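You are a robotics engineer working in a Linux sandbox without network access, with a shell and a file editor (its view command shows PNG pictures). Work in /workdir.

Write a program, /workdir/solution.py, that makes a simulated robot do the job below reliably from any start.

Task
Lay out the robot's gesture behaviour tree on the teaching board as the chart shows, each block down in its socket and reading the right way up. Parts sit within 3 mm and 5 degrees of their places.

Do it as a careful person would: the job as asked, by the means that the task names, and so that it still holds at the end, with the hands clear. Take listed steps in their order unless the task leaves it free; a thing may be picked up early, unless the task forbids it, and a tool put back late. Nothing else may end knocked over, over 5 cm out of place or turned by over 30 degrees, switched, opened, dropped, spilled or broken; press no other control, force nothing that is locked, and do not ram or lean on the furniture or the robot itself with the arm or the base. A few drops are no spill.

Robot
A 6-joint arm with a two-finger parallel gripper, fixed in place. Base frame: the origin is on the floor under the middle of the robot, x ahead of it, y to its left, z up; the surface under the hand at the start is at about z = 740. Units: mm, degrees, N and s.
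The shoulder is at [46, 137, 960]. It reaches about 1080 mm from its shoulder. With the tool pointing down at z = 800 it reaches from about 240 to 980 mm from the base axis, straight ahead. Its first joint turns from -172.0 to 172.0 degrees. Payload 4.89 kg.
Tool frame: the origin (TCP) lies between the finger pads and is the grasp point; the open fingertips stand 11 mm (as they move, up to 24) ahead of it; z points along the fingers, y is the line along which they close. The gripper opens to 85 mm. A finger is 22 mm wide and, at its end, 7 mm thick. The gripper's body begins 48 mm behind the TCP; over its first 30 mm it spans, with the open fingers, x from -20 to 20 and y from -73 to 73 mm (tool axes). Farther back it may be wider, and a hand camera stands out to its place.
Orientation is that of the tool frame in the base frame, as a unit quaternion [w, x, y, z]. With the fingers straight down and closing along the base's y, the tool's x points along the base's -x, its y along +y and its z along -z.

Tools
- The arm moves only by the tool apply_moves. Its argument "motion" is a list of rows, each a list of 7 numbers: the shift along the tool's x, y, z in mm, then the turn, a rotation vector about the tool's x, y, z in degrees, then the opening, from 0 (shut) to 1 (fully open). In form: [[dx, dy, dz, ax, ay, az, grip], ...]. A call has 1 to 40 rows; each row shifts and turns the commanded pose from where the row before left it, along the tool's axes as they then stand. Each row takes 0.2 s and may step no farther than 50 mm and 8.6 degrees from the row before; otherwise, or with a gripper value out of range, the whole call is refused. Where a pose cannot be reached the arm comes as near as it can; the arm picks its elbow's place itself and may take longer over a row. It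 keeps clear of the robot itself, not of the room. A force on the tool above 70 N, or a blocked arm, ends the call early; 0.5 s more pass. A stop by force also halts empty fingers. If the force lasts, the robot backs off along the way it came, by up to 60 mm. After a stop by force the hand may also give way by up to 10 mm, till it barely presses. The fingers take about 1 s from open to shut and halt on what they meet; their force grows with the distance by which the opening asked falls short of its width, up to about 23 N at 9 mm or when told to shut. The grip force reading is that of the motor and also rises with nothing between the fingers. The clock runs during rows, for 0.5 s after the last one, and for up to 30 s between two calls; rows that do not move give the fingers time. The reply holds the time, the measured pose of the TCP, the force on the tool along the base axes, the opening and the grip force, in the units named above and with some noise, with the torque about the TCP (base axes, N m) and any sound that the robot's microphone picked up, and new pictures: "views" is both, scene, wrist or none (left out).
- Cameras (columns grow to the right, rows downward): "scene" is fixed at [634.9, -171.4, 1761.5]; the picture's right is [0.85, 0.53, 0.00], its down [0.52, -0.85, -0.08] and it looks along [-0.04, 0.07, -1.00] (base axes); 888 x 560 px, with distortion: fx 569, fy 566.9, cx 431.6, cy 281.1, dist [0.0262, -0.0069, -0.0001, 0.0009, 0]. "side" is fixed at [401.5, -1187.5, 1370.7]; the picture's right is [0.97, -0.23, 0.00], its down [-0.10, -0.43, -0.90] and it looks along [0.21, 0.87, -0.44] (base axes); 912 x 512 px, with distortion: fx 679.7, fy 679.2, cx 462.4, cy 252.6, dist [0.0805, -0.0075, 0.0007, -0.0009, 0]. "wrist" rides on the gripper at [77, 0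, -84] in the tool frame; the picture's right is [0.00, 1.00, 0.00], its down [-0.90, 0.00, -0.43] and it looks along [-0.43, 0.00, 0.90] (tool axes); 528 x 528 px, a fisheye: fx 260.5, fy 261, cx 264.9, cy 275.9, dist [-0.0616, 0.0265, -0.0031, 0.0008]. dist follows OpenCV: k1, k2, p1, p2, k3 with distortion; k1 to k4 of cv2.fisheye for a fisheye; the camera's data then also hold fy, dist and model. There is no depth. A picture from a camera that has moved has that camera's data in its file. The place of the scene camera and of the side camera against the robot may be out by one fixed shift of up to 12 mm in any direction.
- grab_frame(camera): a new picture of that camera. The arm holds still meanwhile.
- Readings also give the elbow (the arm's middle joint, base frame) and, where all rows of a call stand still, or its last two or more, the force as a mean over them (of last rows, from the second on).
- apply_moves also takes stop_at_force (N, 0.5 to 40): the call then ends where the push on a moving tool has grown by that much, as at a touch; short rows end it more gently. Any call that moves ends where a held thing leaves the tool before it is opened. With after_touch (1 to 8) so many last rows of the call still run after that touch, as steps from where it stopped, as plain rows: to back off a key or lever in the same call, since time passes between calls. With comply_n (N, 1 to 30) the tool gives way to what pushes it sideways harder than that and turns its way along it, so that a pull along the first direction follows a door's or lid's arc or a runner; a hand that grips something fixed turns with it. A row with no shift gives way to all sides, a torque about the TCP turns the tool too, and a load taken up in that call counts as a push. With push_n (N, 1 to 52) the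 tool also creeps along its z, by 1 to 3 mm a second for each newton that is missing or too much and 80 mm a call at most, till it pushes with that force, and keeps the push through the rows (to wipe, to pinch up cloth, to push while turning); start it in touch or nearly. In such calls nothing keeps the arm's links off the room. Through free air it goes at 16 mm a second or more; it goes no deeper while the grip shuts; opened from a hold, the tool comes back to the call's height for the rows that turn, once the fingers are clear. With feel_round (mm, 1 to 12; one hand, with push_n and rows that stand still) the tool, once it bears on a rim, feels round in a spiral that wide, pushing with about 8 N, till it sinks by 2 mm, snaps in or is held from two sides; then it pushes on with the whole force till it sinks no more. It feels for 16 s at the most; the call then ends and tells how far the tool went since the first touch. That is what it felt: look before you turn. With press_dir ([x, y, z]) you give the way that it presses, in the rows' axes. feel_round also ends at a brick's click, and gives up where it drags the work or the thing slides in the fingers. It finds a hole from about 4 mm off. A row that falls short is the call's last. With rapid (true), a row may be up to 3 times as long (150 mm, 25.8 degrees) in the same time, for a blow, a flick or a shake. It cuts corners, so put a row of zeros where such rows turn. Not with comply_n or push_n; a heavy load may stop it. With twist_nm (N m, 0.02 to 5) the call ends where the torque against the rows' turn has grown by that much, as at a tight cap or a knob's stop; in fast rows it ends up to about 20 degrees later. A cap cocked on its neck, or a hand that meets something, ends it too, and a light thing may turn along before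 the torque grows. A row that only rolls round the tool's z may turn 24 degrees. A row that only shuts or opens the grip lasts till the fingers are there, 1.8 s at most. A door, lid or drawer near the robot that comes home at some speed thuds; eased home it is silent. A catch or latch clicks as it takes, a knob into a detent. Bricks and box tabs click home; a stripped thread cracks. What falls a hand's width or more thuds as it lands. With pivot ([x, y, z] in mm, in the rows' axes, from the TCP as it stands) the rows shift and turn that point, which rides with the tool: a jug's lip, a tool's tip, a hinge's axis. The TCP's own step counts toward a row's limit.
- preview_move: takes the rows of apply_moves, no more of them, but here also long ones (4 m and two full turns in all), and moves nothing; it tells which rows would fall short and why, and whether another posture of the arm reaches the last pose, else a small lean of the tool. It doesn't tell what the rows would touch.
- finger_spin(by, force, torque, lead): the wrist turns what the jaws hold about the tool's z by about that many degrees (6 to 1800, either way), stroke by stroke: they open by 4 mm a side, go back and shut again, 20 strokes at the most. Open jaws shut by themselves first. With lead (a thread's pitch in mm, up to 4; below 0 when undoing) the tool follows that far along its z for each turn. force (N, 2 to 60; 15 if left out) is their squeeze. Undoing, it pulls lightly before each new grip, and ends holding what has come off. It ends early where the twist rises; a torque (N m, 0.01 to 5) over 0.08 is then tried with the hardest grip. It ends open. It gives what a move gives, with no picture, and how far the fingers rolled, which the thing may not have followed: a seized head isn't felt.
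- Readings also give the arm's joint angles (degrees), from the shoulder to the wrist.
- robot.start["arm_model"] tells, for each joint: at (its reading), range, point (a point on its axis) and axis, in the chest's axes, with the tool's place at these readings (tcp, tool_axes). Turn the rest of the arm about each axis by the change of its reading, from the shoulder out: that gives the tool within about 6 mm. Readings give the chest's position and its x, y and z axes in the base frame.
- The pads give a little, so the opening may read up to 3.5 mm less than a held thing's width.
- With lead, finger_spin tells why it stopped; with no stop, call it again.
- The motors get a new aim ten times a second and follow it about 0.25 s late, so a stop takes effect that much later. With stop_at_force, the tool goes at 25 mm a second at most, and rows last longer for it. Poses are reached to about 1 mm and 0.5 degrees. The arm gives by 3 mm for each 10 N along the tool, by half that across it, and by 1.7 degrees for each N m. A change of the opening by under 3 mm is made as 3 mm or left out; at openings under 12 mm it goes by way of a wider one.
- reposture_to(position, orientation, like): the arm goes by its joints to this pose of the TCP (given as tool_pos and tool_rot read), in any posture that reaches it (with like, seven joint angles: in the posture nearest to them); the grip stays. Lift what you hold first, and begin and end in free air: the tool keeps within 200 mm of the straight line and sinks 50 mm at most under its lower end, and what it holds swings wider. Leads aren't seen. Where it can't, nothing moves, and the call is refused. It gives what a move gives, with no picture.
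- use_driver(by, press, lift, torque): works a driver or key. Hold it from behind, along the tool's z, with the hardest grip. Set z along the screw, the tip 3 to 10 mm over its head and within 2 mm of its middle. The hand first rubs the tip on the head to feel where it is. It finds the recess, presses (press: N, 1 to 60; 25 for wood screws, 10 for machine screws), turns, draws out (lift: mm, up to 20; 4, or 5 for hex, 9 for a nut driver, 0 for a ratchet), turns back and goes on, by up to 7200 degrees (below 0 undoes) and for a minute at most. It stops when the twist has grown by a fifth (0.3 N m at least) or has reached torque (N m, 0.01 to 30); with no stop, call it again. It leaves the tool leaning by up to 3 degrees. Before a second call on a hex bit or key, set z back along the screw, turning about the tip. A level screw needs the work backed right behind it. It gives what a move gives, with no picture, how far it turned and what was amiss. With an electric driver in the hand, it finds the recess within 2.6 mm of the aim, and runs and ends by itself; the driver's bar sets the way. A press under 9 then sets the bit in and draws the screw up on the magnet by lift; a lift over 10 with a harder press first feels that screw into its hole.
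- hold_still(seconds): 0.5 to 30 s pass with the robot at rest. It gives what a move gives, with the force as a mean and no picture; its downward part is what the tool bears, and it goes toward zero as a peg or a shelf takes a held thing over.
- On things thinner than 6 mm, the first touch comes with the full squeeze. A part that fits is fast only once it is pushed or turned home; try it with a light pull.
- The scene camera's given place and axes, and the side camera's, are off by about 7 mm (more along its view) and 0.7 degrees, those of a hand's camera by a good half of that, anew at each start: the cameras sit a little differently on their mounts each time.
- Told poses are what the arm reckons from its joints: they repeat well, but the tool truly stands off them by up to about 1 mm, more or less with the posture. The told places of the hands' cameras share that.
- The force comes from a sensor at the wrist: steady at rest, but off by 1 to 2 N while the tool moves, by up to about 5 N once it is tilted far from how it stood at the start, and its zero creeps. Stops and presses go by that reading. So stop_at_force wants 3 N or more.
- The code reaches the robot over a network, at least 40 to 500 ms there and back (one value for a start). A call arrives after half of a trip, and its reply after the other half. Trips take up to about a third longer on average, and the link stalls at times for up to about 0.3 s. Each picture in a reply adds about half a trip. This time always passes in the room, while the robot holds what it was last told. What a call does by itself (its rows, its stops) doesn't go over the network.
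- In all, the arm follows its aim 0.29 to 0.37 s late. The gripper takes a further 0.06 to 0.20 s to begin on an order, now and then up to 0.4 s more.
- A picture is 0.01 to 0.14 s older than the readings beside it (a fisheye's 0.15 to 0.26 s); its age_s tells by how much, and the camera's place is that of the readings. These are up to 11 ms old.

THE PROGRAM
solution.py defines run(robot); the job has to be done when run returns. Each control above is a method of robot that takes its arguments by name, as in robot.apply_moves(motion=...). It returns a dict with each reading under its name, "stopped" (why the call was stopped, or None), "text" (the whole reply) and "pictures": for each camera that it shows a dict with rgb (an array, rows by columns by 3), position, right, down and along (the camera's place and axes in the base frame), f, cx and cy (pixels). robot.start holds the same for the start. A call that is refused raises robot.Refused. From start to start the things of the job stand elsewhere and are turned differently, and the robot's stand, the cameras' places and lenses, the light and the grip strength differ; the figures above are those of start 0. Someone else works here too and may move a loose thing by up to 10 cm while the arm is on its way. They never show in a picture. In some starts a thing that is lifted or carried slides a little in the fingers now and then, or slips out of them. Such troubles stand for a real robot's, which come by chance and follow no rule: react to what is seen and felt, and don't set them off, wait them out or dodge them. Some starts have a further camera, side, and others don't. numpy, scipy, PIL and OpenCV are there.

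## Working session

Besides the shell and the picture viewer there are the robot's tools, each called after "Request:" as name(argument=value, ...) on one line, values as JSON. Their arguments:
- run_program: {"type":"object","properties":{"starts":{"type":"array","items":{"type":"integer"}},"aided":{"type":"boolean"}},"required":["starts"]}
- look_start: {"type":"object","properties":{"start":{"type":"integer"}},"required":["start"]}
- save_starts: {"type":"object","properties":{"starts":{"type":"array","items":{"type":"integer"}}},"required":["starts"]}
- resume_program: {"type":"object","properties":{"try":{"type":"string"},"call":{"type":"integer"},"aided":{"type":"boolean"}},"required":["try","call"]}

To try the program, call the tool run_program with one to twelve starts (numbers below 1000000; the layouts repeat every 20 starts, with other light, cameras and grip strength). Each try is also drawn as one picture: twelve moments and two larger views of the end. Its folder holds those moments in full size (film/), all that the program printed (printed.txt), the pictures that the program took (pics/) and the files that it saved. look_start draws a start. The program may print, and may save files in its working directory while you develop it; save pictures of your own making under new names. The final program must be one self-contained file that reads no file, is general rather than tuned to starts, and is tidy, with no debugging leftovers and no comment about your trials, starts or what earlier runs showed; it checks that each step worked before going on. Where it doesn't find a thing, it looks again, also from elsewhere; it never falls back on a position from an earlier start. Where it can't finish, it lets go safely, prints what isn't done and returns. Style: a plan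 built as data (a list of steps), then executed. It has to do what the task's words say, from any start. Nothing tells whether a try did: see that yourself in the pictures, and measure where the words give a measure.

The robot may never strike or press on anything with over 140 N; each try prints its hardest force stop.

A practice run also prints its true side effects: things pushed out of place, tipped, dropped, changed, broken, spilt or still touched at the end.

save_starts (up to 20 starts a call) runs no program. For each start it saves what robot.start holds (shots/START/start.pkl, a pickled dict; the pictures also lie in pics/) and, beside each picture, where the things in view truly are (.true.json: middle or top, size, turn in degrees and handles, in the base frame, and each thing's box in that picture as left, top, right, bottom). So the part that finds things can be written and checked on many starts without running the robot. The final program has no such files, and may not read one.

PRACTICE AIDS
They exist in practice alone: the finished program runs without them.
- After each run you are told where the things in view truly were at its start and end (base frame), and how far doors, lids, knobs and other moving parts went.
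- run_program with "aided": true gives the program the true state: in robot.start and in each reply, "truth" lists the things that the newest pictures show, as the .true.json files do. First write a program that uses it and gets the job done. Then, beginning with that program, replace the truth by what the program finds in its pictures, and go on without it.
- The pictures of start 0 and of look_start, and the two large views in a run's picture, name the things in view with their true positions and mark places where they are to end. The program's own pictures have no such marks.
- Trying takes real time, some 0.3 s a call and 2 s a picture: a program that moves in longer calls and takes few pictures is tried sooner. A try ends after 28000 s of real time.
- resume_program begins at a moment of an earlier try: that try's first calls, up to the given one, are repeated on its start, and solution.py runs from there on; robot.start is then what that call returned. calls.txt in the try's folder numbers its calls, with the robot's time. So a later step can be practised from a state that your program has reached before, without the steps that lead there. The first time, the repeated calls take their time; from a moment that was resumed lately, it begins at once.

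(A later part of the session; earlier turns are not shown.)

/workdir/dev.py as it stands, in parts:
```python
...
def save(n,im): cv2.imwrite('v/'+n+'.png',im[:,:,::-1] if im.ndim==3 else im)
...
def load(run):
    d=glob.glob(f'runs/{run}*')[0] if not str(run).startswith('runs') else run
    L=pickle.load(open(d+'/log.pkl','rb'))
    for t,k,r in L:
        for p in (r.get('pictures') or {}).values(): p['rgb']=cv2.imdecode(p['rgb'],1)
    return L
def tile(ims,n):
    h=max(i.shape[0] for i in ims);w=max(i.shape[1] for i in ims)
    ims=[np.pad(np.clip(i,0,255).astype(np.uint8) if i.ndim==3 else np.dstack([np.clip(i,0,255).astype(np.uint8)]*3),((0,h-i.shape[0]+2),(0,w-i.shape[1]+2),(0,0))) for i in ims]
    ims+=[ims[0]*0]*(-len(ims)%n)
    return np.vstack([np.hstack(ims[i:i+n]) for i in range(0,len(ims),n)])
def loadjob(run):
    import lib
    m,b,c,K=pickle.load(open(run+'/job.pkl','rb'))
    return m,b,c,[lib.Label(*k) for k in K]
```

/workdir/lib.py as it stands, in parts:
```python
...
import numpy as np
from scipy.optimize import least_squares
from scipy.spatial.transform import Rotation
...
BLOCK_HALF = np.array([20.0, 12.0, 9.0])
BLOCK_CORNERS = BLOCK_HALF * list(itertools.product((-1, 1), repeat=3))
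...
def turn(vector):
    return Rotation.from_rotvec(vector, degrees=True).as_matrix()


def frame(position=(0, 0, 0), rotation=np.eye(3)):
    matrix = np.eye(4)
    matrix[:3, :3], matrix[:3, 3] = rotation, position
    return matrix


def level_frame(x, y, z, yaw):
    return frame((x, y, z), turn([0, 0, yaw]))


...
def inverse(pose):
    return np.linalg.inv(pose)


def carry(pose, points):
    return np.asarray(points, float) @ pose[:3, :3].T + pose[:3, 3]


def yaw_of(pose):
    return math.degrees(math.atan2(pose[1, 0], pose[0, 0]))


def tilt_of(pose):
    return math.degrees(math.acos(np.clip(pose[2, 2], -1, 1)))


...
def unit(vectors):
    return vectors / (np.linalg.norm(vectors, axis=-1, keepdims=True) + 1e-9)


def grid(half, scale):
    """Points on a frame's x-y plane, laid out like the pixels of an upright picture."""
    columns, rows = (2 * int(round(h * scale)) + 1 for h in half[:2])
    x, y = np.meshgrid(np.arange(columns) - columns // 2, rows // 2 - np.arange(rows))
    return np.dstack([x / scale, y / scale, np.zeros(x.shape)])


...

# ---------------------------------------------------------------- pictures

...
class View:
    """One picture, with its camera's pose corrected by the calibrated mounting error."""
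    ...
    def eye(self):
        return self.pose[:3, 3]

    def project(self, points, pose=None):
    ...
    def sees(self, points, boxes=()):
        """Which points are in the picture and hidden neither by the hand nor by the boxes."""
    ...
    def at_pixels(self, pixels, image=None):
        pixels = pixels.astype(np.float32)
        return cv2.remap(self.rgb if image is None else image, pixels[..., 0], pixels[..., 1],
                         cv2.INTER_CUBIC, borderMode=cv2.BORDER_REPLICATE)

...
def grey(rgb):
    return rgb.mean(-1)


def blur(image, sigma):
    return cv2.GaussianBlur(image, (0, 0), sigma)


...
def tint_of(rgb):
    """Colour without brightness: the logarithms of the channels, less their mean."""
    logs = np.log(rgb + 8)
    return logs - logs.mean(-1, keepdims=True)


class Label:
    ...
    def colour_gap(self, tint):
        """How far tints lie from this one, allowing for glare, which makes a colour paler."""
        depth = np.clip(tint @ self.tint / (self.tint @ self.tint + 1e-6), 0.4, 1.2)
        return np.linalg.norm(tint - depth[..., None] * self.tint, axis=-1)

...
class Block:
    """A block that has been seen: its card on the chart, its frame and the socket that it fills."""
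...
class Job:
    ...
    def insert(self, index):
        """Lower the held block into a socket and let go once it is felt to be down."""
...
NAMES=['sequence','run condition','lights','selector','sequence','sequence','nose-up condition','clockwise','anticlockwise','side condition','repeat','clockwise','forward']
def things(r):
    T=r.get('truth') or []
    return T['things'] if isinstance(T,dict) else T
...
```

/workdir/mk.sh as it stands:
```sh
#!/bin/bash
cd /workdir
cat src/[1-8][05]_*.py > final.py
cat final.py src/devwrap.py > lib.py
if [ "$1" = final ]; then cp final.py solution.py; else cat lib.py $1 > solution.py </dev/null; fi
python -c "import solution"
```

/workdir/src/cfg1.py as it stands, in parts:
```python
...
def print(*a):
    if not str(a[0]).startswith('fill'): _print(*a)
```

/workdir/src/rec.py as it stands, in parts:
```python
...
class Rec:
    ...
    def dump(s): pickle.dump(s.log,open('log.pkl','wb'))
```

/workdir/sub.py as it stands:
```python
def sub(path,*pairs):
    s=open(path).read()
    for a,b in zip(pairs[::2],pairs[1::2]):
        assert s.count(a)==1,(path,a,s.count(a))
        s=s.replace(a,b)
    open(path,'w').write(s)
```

```bash
cd /workdir && grep -h DROP runs/007_start1[123]/txt.txt | sed 's/array//; s/.*fill\([0-9]*\).*DROP/\1/' | paste - - - | cut -c1-200; cat > t21.py <<'E'
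from lib import *
from dev import *
import sys
ims=[];data=[]
for run in sys.argv[1:]:
    L=load(run); mount,board,chart,K=loadjob(run)
    for i,(t,k,r) in enumerate(L):
        if 'aim' in t and k.get('views')=='both':
            n=int(t.split('/')[0][4:]); 
            S=[]
            for j in range(i+1,len(L)):
                if L[j][0].endswith('search'): S.append(j)
                elif S: break
                elif j>i+5: break
            if len(S)<4: continue
            prev=[x for j in range(i-8,i-4) for x in things(L[j][2])]
            T=[x for x in things(r)+things(L[S[0]][2]) if x['name']==NAMES[n]+' block' and x['tilt']>5]
            if not T: print(run,n,'not tipped');continue
            T=min(T,key=lambda x:np.linalg.norm(np.array(x['centre'])-r['tool_pos']))
            V=[View(L[j][2],mount=mount) for j in S[:4]]
            for v in V: v.lens={a:b for a,b in v.lens.items() if a!='rgb'}
            data.append((run,n,T,V,K,board,things(L[S[0]][2])+things(r)))
            c=V[0].project(np.array(T['centre'])).astype(int).clip(70,457)
            ims.append(cv2.resize(V[0].rgb[c[1]-70:c[1]+70,c[0]-70:c[0]+70],None,fx=1.8,fy=1.8))
pickle.dump(data,open('drops.pkl','wb')); print(T)
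save('a',tile(ims,5))
E
python t21.py runs/007_start1[123]
```

```text
3 [(([201., -18.,  -2.]), 27, -90.0)]	4 [(([-151.,   -6.,    7.]), 90, -82.0)]	6 [(([111., -26.,   8.]), 23, -90.0)]
7 [(([-113.,  -28.,   14.]), 35, -37.0)]	8 [(([120., -26.,   8.]), 22, -90.0)]	9 [(([271., -73.,  -6.]), 0, -96.0)]
10 [(([ -8., -36.,  22.]), 0, -88.0)]	11 [(([   8., -179.,  -10.]), 0, -99.0)]	12 [(([226.,   1.,  -1.]), 15, -96.0)]
3 [(([235., -46.,  -5.]), 0, -102.0)]	4 [(([-245.,  -30.,    6.]), 90, -39.0)]	6 [(([101., -25.,   9.]), 22, -86.0)]
7 [(([-193.,   79.,    2.]), 90, -24.0)]	8 [(([ 27., -44.,   9.]), 13, -83.0)]	9 [(([255., -77.,  -5.]), 0, -72.0)]
10 [(([ 3., -6.,  8.]), 90, -126.0)]	12 [(([245.,  12.,  -5.]), 0, -102.0)]	3 [(([122.,  31.,   5.]), 0, -101.0)]
4 [(([-128.,   -0.,    5.]), 180, -103.0)]	6 [(([ -15., -175.,   -9.]), 0, -100.0)]	7 [(([-276.,   57.,   -5.]), 0, -92.0)]
8 [(([174., -13.,   5.]), 0, -90.0)]	9 [(([211., -47.,  -2.]), 155, 90.0)]	10 [(([-126.,  -12.,    8.]), 90, -75.0)]
11 [(([159., -49.,   8.]), 8, -97.0)]	12 [(([284.,  -1.,  -5.]), 180, 39.0)]	
{'name': 'forward block', 'centre': [611.0, -384.0, 753.0], 'size': [40.0, 24.0, 18.0], 'yaw': 39.0, 'tilt': 180, 'foot_top_z': [744.0, 762.0]}
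```

View /workdir/v/a.png

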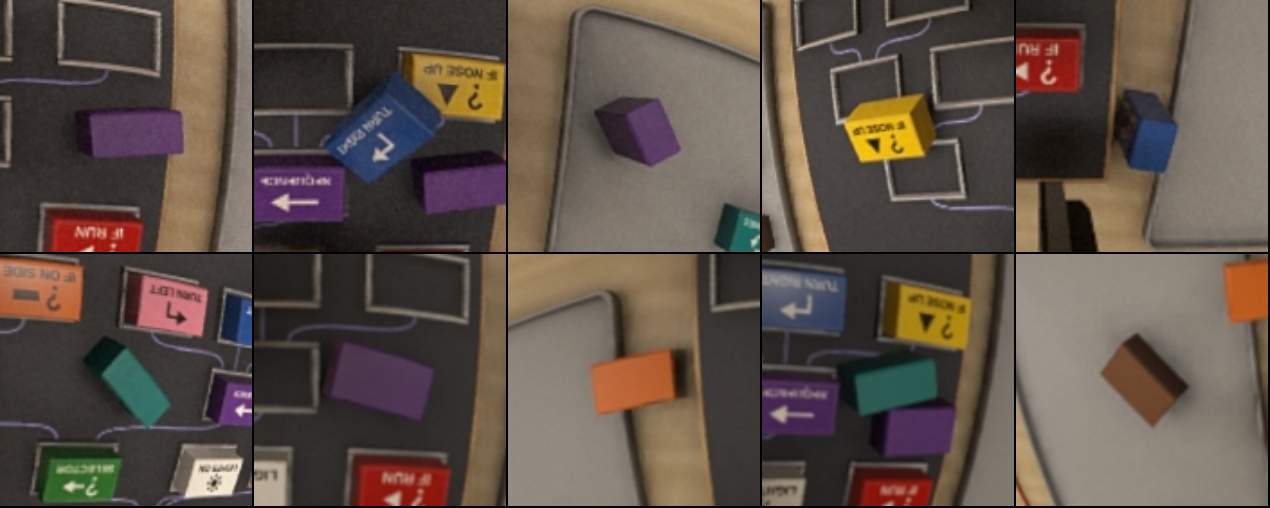

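```bash
cd /workdir && cat > t22.py <<'E'
from lib import *
from dev import *
import sys
W=500
out=[]
for run in sys.argv[1:]:
    L=load(run); mount,board,chart,K=loadjob(run)
    im=np.full((W,2*W,3),255,np.uint8)
    def ab(c):
        t=tint_of(np.float32(c)); return np.stack([(t[...,0]-t[...,2])/2**.5,(2*t[...,1]-t[...,0]-t[...,2])/6**.5,np.log(np.float32(c)+8).mean(-1)],-1)
    def dot(c,col,r=2,th=-1):
        a,b,l=ab(c); cv2.circle(im,(int(200+a*160),int(250-b*200)),r,tuple(map(int,col)),th); cv2.circle(im,(int(W+200+a*160),int(W-(l-2.5)*150)),r,tuple(map(int,col)),th)
    rng=np.random.default_rng(0)
    VS=[(View(r,mount=mount),r) for t,k,r in L if (t.endswith('search') or t.endswith('inspect') or t.endswith('examine')) and r.get('pictures')]
    for v,r in VS[:40]:
        sm=blur(v.rgb,1)
        P=carry(board,np.c_[rng.uniform(-380,380,60),rng.uniform(-220,130,60),np.full(60,-12)]); P=P[v.sees(P)]
        for c in v.at_pixels(v.project(P)[None],sm)[0]: dot(np.maximum(c,0),(150,150,150),1)
    for v,r in VS[:40]:
        sm=blur(v.rgb,1)
        for t in things(r):
            if t['name'][:-6] not in NAMES or t['tilt']>0 or np.linalg.norm(t['centre']-v.eye)>240: continue
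            card=K[NAMES.index(t['name'][:-6])]; col=np.median(card.rgb,(0,1)); col=col/col.max()*230 if 'light' not in t['name'] else (0,0,0)
            p=level_frame(*t['centre'],t['yaw']); e=carry(inverse(p),v.eye)
            pts=[(16,7,9),(-16,7,9)]
            if abs(e[1])>60: pts.append((0,12*np.sign(e[1]),3))
            if abs(e[0])>70: pts.append((20*np.sign(e[0]),0,3))
            P=carry(p,pts); P=P[v.sees(P)]
            if len(P):
              for c in v.at_pixels(v.project(P)[None],sm)[0]: dot(np.maximum(c,0),col)
    for k in K: dot(np.median(k.rgb,(0,1)),(0,0,0),7,2)
    out.append(im)
save('a',np.vstack(out))
E
python t22.py runs/006_start{9,7,10}
```

```text
(no output)
```

View /workdir/v/a.png

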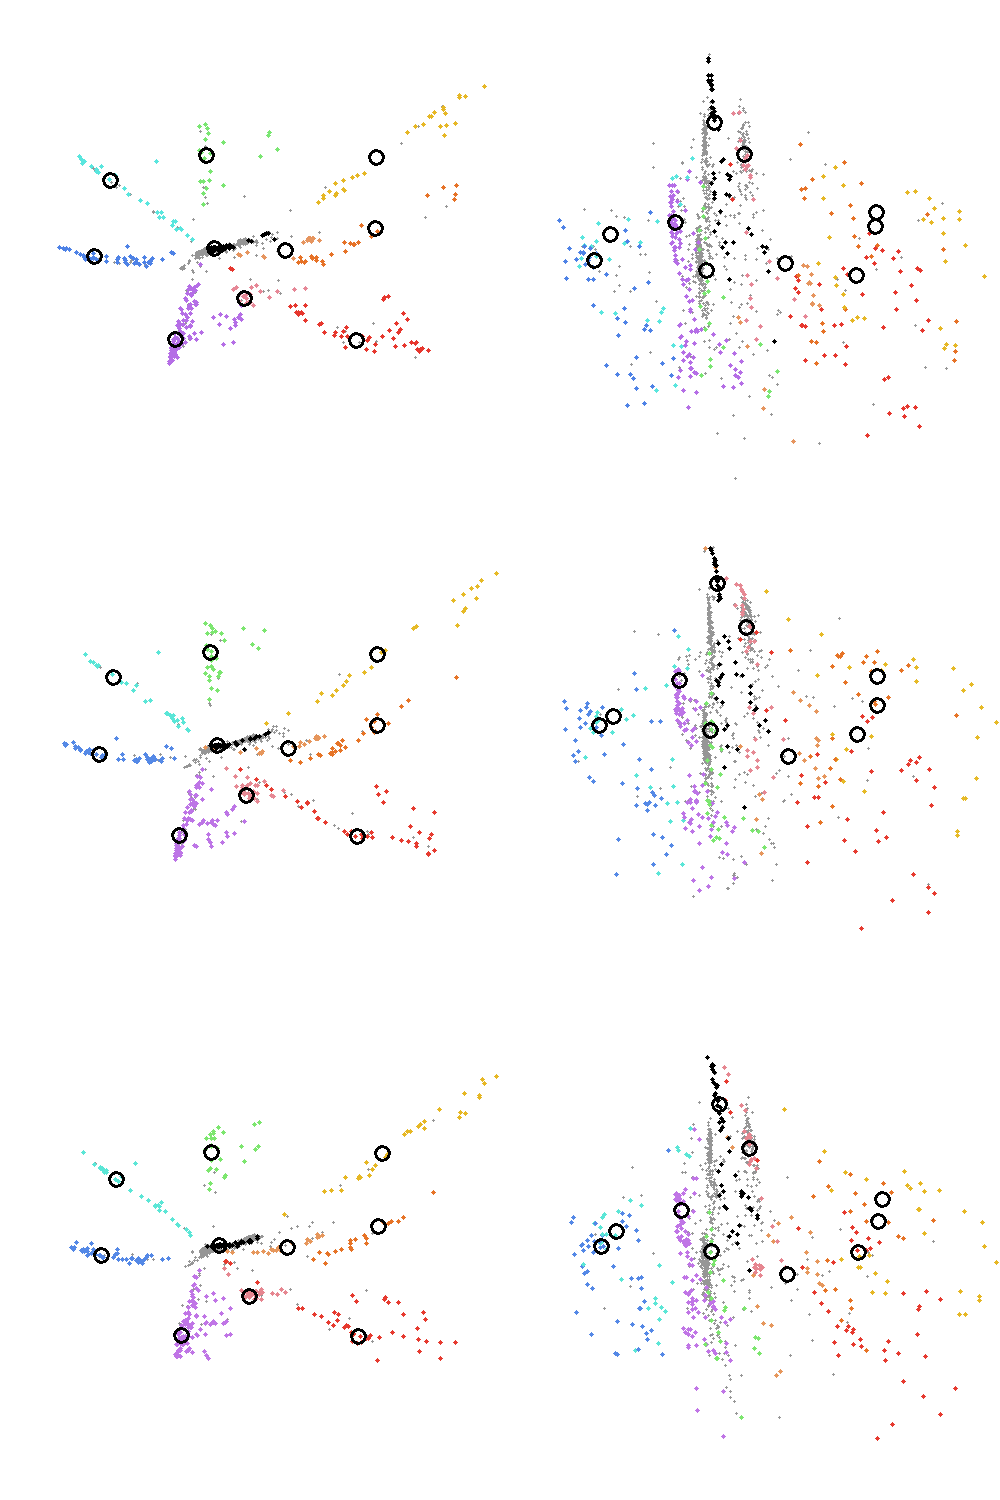

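```bash
cd /workdir && cat > src/50_shape.py <<'E'
# ---------------------------------------------------------------- blocks that show no label

WARM_SHADE = np.array([0.2, 0.05, -0.25])


def colour_cells(logs):
    """Indices into a histogram over hue and brightness, from logarithms of the channels."""
    red, green, blue = np.moveaxis(logs, -1, 0)
    cells = [(red - blue) * 18 + 36, (2 * green - red - blue) * 12 + 36, (red + green + blue) * 3 - 16]
    return tuple(np.clip(cell, 0, size - 1).astype(int) for cell, size in zip(cells, (90, 72, 40)))


def colour_density(cells):
    counts = np.zeros((90, 72, 40))
    np.add.at(counts, cells, 1 / cells[0].size)
    return gaussian_filter(counts, 0.8)


def colour_votes(view, card, ignored):
    """For each pixel, from -1 to 1: whether it is more like the card's block than like the rest.

    The block may be in glare (paler) or in shade (warmer). The `ignored` blocks get no votes.
    """
    chance = np.random.default_rng(0)
    light = chance.uniform(-1, 1, (20000, 1))
    depth = (1.15 - 0.7 * np.maximum(light, 0)) * chance.normal(1, 0.12, light.shape)
    warmth = np.maximum(-light, 0) * chance.uniform(0, 1, light.shape)
    brightness = np.median(np.log(card.rgb + 8).mean(-1)) + chance.normal(0.8 * light - 0.1, 0.2)
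    expected = brightness + card.white + depth * card.tint + warmth * WARM_SHADE
    expected += chance.normal(0, 0.025, expected.shape)
    cells = colour_cells(np.log(blur(view.rgb, 0.8) + 8))
    block, rest = colour_density(colour_cells(expected))[cells], colour_density(cells)[cells] + 1e-5
    votes = np.float32((block - rest) / (block + rest))
    for pose in ignored:
        outline = cv2.convexHull(np.int32(view.project(carry(pose, 1.1 * BLOCK_CORNERS))))
        cv2.fillConvexPoly(votes, outline, -0.3)
    return votes


def spot_colour(view, votes, plane, reach):
    """The block-sized patches of votes on a level plane, best first."""
    spots = carry(plane, grid((reach, reach), 0.5))
    flat = np.where(view.sees(spots), view.at_pixels(view.project(spots), votes), -1)
    patch = blur(flat, 3.5) - blur(flat, 12)
    peaks = (patch == cv2.dilate(patch, np.ones((15, 15)))) & (patch > 0.4)
    return list(spots[peaks][np.argsort(-patch[peaks])])


def outline_votes(views, votes, middles, rotations, zoom=1.0):
    """For many poses of a block: the votes within its outline in all views, and the area."""
    steps = list(itertools.product(np.linspace(-0.8, 0.8, 5), repeat=2))
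    normals = np.array([side * axis for axis in np.eye(3) for side in (-1, 1) for _ in steps])
    points = zoom * BLOCK_HALF * [np.insert(step, axis, side) for axis in range(3)
                                  for side in (-1, 1) for step in steps]
    areas = zoom ** 2 * BLOCK_HALF.prod() / np.abs(normals @ BLOCK_HALF)
    points = middles[:, None] + points @ rotations.transpose(0, 2, 1)
    normals = normals @ rotations.transpose(0, 2, 1)
    total = area = 0
    for view, vote in zip(views, votes):
        facing = areas * np.maximum(0, (normals * unit(view.eye - points)).sum(-1))
        total = total + (facing * view.at_pixels(view.project(points), vote)).sum(1)
        area = area + facing.sum(1)
    return total, area


def fit_outline(views, votes, place, floor):
    """The frame in which a block best covers the votes, and how well it stands out (up to 2).

    The frame is right but for the block's symmetry: the label may be on either large face.
    """
    chance = np.random.default_rng(0)
    votes = [blur(vote, 2) for vote in votes]
    middles = place + chance.normal(0, (4, 4, 9), (3000, 3))
    rotations = Rotation.from_quat(chance.normal(size=(3000, 4))).as_matrix()
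    for spread in np.geomspace(1, 0.1, 14):
        lowest = floor + np.abs(rotations[:, 2]) @ BLOCK_HALF
        middles[:, 2] = np.maximum(middles[:, 2], lowest)
        best = np.argsort(-outline_votes(views, votes, middles, rotations)[0])[:60]
        found = middles[best[:1]], rotations[best[:1]]
        kept = np.repeat(best, 10)
        middles = middles[kept] + chance.normal(0, 2.5 * spread, (600, 3))
        rotations = turn(chance.normal(0, 12 * spread, (600, 3))) @ rotations[kept]
    (inner, area), (outer, wider) = (outline_votes(views, votes, *found, zoom) for zoom in (1, 1.4))
    return frame(found[0][0], found[1][0]), float((inner / area - (outer - inner) / (wider - area))[0])


E
python - <<'E'
from sub import sub
sub('src/10_head.py','from scipy.optimize','from scipy.ndimage import gaussian_filter\nfrom scipy.optimize')
E
./mk.sh; cat > t23.py <<'E'
from lib import *
from dev import *
import time
D=pickle.load(open('drops.pkl','rb')); ims=[]
def draw(im,v,pose,col=(255,255,255),s=1,o=(0,0)):
    P=(v.project(carry(pose,BLOCK_CORNERS))-o+.5)*s
    for i in range(8):
        for b in (1,2,4):
            if not i&b: cv2.line(im,tuple(P[i].astype(int)),tuple(P[i|b].astype(int)),col,1)
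if __name__=='__main__':
  for run,n,T,V,K,board,TT in D:
    card=K[n]; table=board[2,3]-19
    ign=[level_frame(*t['centre'],t['yaw']) for t in TT if t['name'].endswith('block') and t['tilt']<3]
    t0=time.time()
    votes=[colour_votes(v,card,ign) for v in V]
    c=spot_colour(V[0],votes[0],frame((*V[0].eye[:2]+[17,0],table+20)),170)
    d=[round(float(np.linalg.norm(x[:2]-T['centre'][:2]))) for x in c]
    if not c: print(n,'none'); continue
    pose,g=fit_outline(V,votes,c[int(np.argmin(d))],table)
    print(NAMES[n],d,(pose[:3,3]-T['centre']).round(1),'tilt',round(tilt_of(pose)),T['tilt'],'yaw',round(yaw_of(pose)),T['yaw'],round(g,2),round(time.time()-t0,1))
    for v,vt in list(zip(V,votes))[:2]:
        o=v.project(np.array(T['centre'])).astype(int).clip(50,477)-50
        im=cv2.resize(v.rgb[o[1]:o[1]+100,o[0]:o[0]+100],None,fx=2,fy=2); draw(im,v,pose,s=2,o=o); ims.append(im)
        ims.append(cv2.resize(128+127*vt[o[1]:o[1]+100,o[0]:o[0]+100],None,fx=2,fy=2))
  save('a',tile(ims,8))
E
python t23.py
```

```text
sequence [15, 194, 171, 156] [ 1.7  1.7 -1.4] tilt 87 90 yaw 98 -82.0 1.69 1.0
clockwise [5, 85, 168, 143] [ 1.5  1.5 -3.3] tilt 34 35 yaw -38 -37.0 1.25 1.0
sequence [10, 126, 273, 82, 116] [ 1.2  7.9 -0. ] tilt 108 90 yaw 87 -39.0 1.32 1.0
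nose-up condition [15, 95, 267] [ 2.1 -4.6 -6. ] tilt 157 22 yaw 91 -86.0 1.55 0.9
clockwise [11, 131, 57, 135] [4.9 3.7 3.8] tilt 107 90 yaw -145 -24.0 1.35 1.0
repeat [18, 73] [ 1.2  1.8 -1.6] tilt 92 90 yaw -126 -126.0 1.57 0.9
sequence [9, 171, 148, 58] [-0.4 -0.9 -3.6] tilt 95 180 yaw 80 -103.0 1.47 0.9
side condition [13, 112, 205] [-1.   0.3 -0.4] tilt 153 155 yaw -89 90.0 1.32 0.9
repeat [15, 169, 149] [ 1.2  3.3 -3.5] tilt 75 90 yaw 111 -75.0 1.55 1.0
forward [1, 98, 238, 256] [ 0.8 -2.2  0.7] tilt 46 180 yaw -141 39.0 1.64 1.0
```

View /workdir/v/a.png

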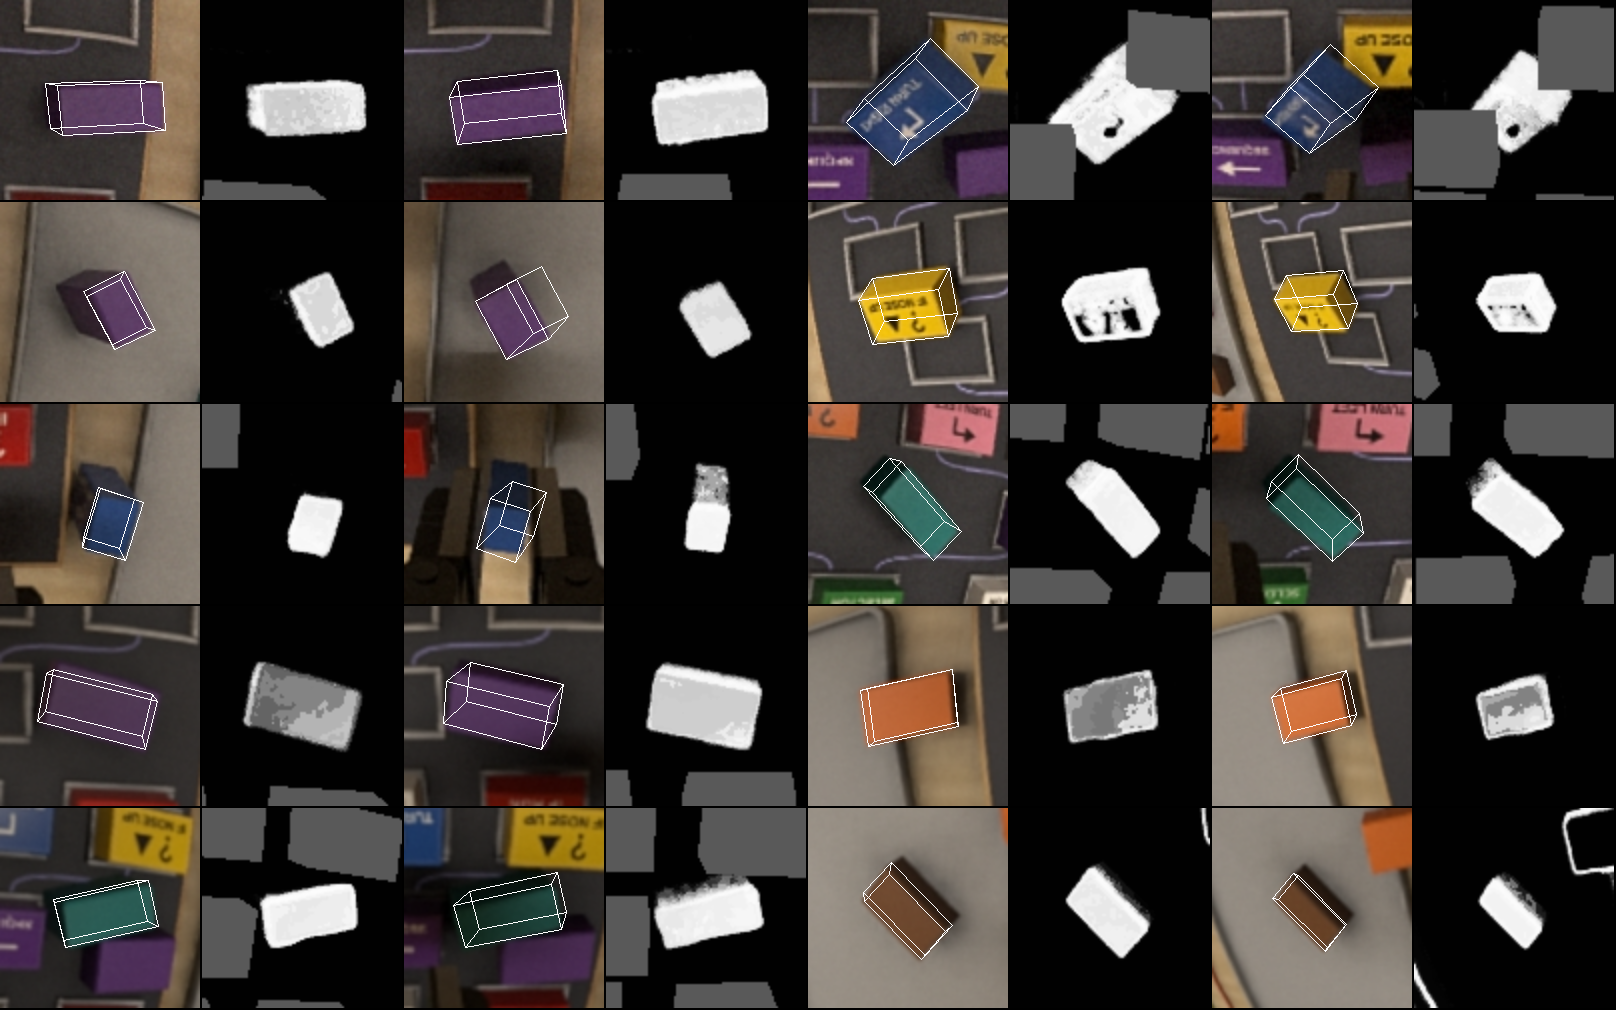

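```bash
cd /workdir && cat > src/50_shape.py <<'E'
# ---------------------------------------------------------------- blocks that show no label

WARM_SHADE = np.array([0.2, 0.05, -0.25])
COLOUR_BINS = (90, 72, 40)


def colour_cells(rgb):
    """Indices into a histogram over hue and brightness."""
    red, green, blue = np.moveaxis(np.log(rgb + 8), -1, 0)
    cells = [(red - blue) * 18 + 36, (2 * green - red - blue) * 12 + 36, (red + green + blue) * 3 - 16]
    return tuple(np.clip(cell, 0, size - 1).astype(int) for cell, size in zip(cells, COLOUR_BINS))


def colour_density(cells):
    counts = np.zeros(COLOUR_BINS)
    np.add.at(counts, cells, 1 / cells[0].size)
    return gaussian_filter(counts, 0.8)


def likely_colours(card):
    """Samples of how a card's block may look: lit, paler in glare, or warmer in shade."""
    chance = np.random.default_rng(0)
    light, warmth, haze = chance.uniform((-1.6, 0, 0), (0.6, 1, 1), (30000, 3)).T[..., None]
    paint = np.log(np.median(card.rgb, (0, 1)) + 2)
    paint = paint + card.tint * chance.uniform(-0.1, 0.3, light.shape)
    rgb = np.exp(paint + light + warmth * np.clip(-light, 0, 1) * WARM_SHADE)
    rgb += np.exp(card.white) * haze ** 3 * np.where(light > -0.5, 110, 15)
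    return np.minimum(rgb * chance.normal(1, 0.025, rgb.shape), 255)


class Clues:
    """What one view says of a block's colour (votes, from -1 to 1) and of edges."""

    def __init__(self, view, card, others):
        self.view = view
        cells = colour_cells(blur(view.rgb, 0.8))
        block = colour_density(colour_cells(likely_colours(card)))[cells]
        rest = 0.5 * colour_density(cells)[cells] + 1e-5
        votes = np.float32((block - rest) / (block + rest))
        alike = [(other.pose, 1.1 * BLOCK_HALF) for other in others if card.colour_gap(other.card.tint) < 0.35]
        for pose, half in view.hand[:2] + alike:
            outline = view.project(carry(pose, half * np.sign(BLOCK_CORNERS)))
            cv2.fillConvexPoly(votes, cv2.convexHull(np.int32(outline)), -0.3)
        self.votes = blur(votes, 2)
        down, right = np.gradient(blur(np.log(view.rgb + 8), 1.3), axis=(0, 1))
        self.slopes = blur(np.dstack([grey(right ** 2), grey(2 * right * down), grey(down ** 2)]), 0.7)

    def patches(self, plane, reach):
        """The block-sized patches of the colour on a level plane, best first."""
        spots = carry(plane, grid((reach, reach), 0.5))
        flat = np.where(self.view.sees(spots), self.view.at_pixels(self.view.project(spots), self.votes), -1)
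        core = blur(flat, 3)
        patch = np.minimum(core - blur(flat, 12), core + 0.5)
        peaks = (patch == cv2.dilate(patch, np.ones((15, 15)))) & (patch > 0.4)
        return list(spots[peaks][np.argsort(-patch[peaks])])

    def inside(self, middles, rotations):
        """For many poses of a block: the votes within its outline, and the outline's area."""
        steps = list(itertools.product(np.linspace(-0.75, 0.75, 4), repeat=2))
        faces = list(itertools.product(range(3), (-1, 1), steps))
        points = BLOCK_HALF * [np.insert(step, axis, side) for axis, side, step in faces]
        normals = np.array([side * np.eye(3)[axis] for axis, side, _ in faces]) * BLOCK_HALF.prod() / BLOCK_HALF / 4
        points = middles[:, None] + points @ rotations.transpose(0, 2, 1)
        areas = np.maximum(0, (normals @ rotations.transpose(0, 2, 1) * unit(self.view.eye - points)).sum(-1))
        return (areas * self.view.at_pixels(self.view.project(points), self.votes)).sum(1), areas.sum(1)

    def along_edges(self, middles, rotations):
        """For many poses of a block: the length of its edges that show in the view, and that should."""
        edges = list(itertools.product(range(3), itertools.product((-1, 1), repeat=2), np.linspace(-0.7, 0.7, 4)))
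        points = BLOCK_HALF * [np.insert(np.array(sides, float), axis, step) for axis, sides, step in edges]
        along = np.eye(3)[[axis for axis, _, _ in edges]]
        eye = ((self.view.eye - middles)[:, None] @ rotations)
        lengths = along @ BLOCK_HALF / 2 * ((eye - points) * np.sign(points) * (1 - along) > 0).any(-1)
        start, end = (self.view.project(middles[:, None] + p @ rotations.transpose(0, 2, 1))
                      for p in (points, points + along))
        x, y = np.moveaxis(unit(end - start), -1, 0)
        across = (self.view.at_pixels(start, self.slopes) * np.stack([y * y, -x * y, x * x], -1)).sum(-1)
        lengths = lengths * np.minimum(1, np.linalg.norm(end - start, axis=-1))
        return (lengths * np.tanh(np.sqrt(np.maximum(across, 0)) / 0.06)).sum(1), lengths.sum(1)


def fit_shape(clues, place, floor):
    """The frame in which a block best fits the clues, its mean vote and its share of edges shown.

    The frame is right but for the block's symmetry: the label may be on either large face.
    """
    def merit(middles, rotations):
        return sum(clue.inside(middles, rotations)[0] + 6 * clue.along_edges(middles, rotations)[0] for clue in clues)

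    chance = np.random.default_rng(0)
    middles = place + chance.normal(0, (4, 4, 9), (2000, 3))
    rotations = Rotation.from_quat(chance.normal(size=(2000, 4))).as_matrix()
    for spread in np.geomspace(1, 0.1, 14):
        middles[:, 2] = np.maximum(middles[:, 2], floor + np.abs(rotations[:, 2]) @ BLOCK_HALF)
        best = np.argsort(-merit(middles, rotations))[:50]
        found = middles[best[:1]], rotations[best[:1]]
        kept = np.repeat(best, 10)
        rolls = turn(chance.choice((0, 0, 0, 45, 90, -45), (500, 1)) * (1, 0, 0))
        middles = middles[kept] + chance.normal(0, 2.5 * spread, (500, 3))
        rotations = turn(chance.normal(0, 12 * spread, (500, 3))) @ rotations[kept] @ rolls
    vote, area = np.sum([clue.inside(*found) for clue in clues], (0, 2))
    shown, length = np.sum([clue.along_edges(*found) for clue in clues], (0, 2))
    return frame(found[0][0], found[1][0]), vote / area, shown / length


E
./mk.sh; cat > t23.py <<'E'
from lib import *
from dev import *
import time
def draw(im,v,pose,col=(255,255,255),s=1,o=(0,0)):
    P=(v.project(carry(pose,BLOCK_CORNERS))-o+.5)*s
    for i in range(8):
        for b in (1,2,4):
            if not i&b: cv2.line(im,tuple(P[i].astype(int)),tuple(P[i|b].astype(int)),col,1)
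if __name__=='__main__':
  D=pickle.load(open('drops.pkl','rb')); ims=[]
  for run,n,T,V,K,board,TT in D:
    card=K[n]; table=board[2,3]-19
    ign=[Block(K[NAMES.index(t['name'][:-6])],level_frame(*t['centre'],t['yaw'])) for t in TT if t['name'][:-6] in NAMES and t['tilt']<3]
    t0=time.time()
    C=[Clues(v,card,ign) for v in V]
    c=C[0].patches(frame((*V[0].eye[:2]+[17,0],table+20)),170)
    d=[round(float(np.linalg.norm(x[:2]-T['centre'][:2]))) for x in c]
    if not c: print(n,'none'); continue
    pose,g,e=fit_shape(C,c[int(np.argmin(d))],table)
    print(NAMES[n],d,(pose[:3,3]-T['centre']).round(1),'tilt',round(tilt_of(pose)),T['tilt'],'yaw',round(yaw_of(pose)),T['yaw'],round(g,2),round(e,2),round(time.time()-t0,1))
    for v,cl in list(zip(V,C))[:2]:
        o=v.project(np.array(T['centre'])).astype(int).clip(50,477)-50
        im=cv2.resize(v.rgb[o[1]:o[1]+100,o[0]:o[0]+100],None,fx=1.6,fy=1.6); draw(im,v,pose,s=1.6,o=o); ims.append(im)
        ims.append(cv2.resize(128+127*cl.votes[o[1]:o[1]+100,o[0]:o[0]+100],None,fx=1.6,fy=1.6))
  save('a',tile(ims,8))
E
python t23.py
```

```text
sequence [13] [ 1.7  1.  -1.9] tilt 88 90 yaw 95 -82.0 0.73 0.92 1.2
clockwise [7] [ 1.6 -0.1 -1.5] tilt 149 35 yaw 140 -37.0 0.74 0.89 1.2
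sequence [7] [ 0.1  0.2 -1.4] tilt 89 90 yaw -169 -39.0 0.55 0.91 1.2
nose-up condition [16] [ 1.1 -1.9 -1.9] tilt 29 22 yaw -86 -86.0 0.21 0.98 1.1
clockwise [11] [0.6 2.1 0.5] tilt 97 90 yaw -99 -24.0 0.32 0.92 1.2
repeat [14] [ 1.   0.8 -2.4] tilt 91 90 yaw -126 -126.0 0.68 0.96 1.1
sequence [10] [-0.8 -1.7 -2. ] tilt 173 180 yaw 77 -103.0 0.58 0.89 1.1
side condition [11] [-0.3 -0.8 -1.2] tilt 157 155 yaw 91 90.0 0.62 0.92 1.2
repeat [15, 5] [-0.8  0.4 -1.9] tilt 90 90 yaw 108 -75.0 0.66 0.94 1.2
forward [5, 100] [-0.3 -1.6 -2.7] tilt 4 180 yaw 40 39.0 0.54 0.97 1.1
```

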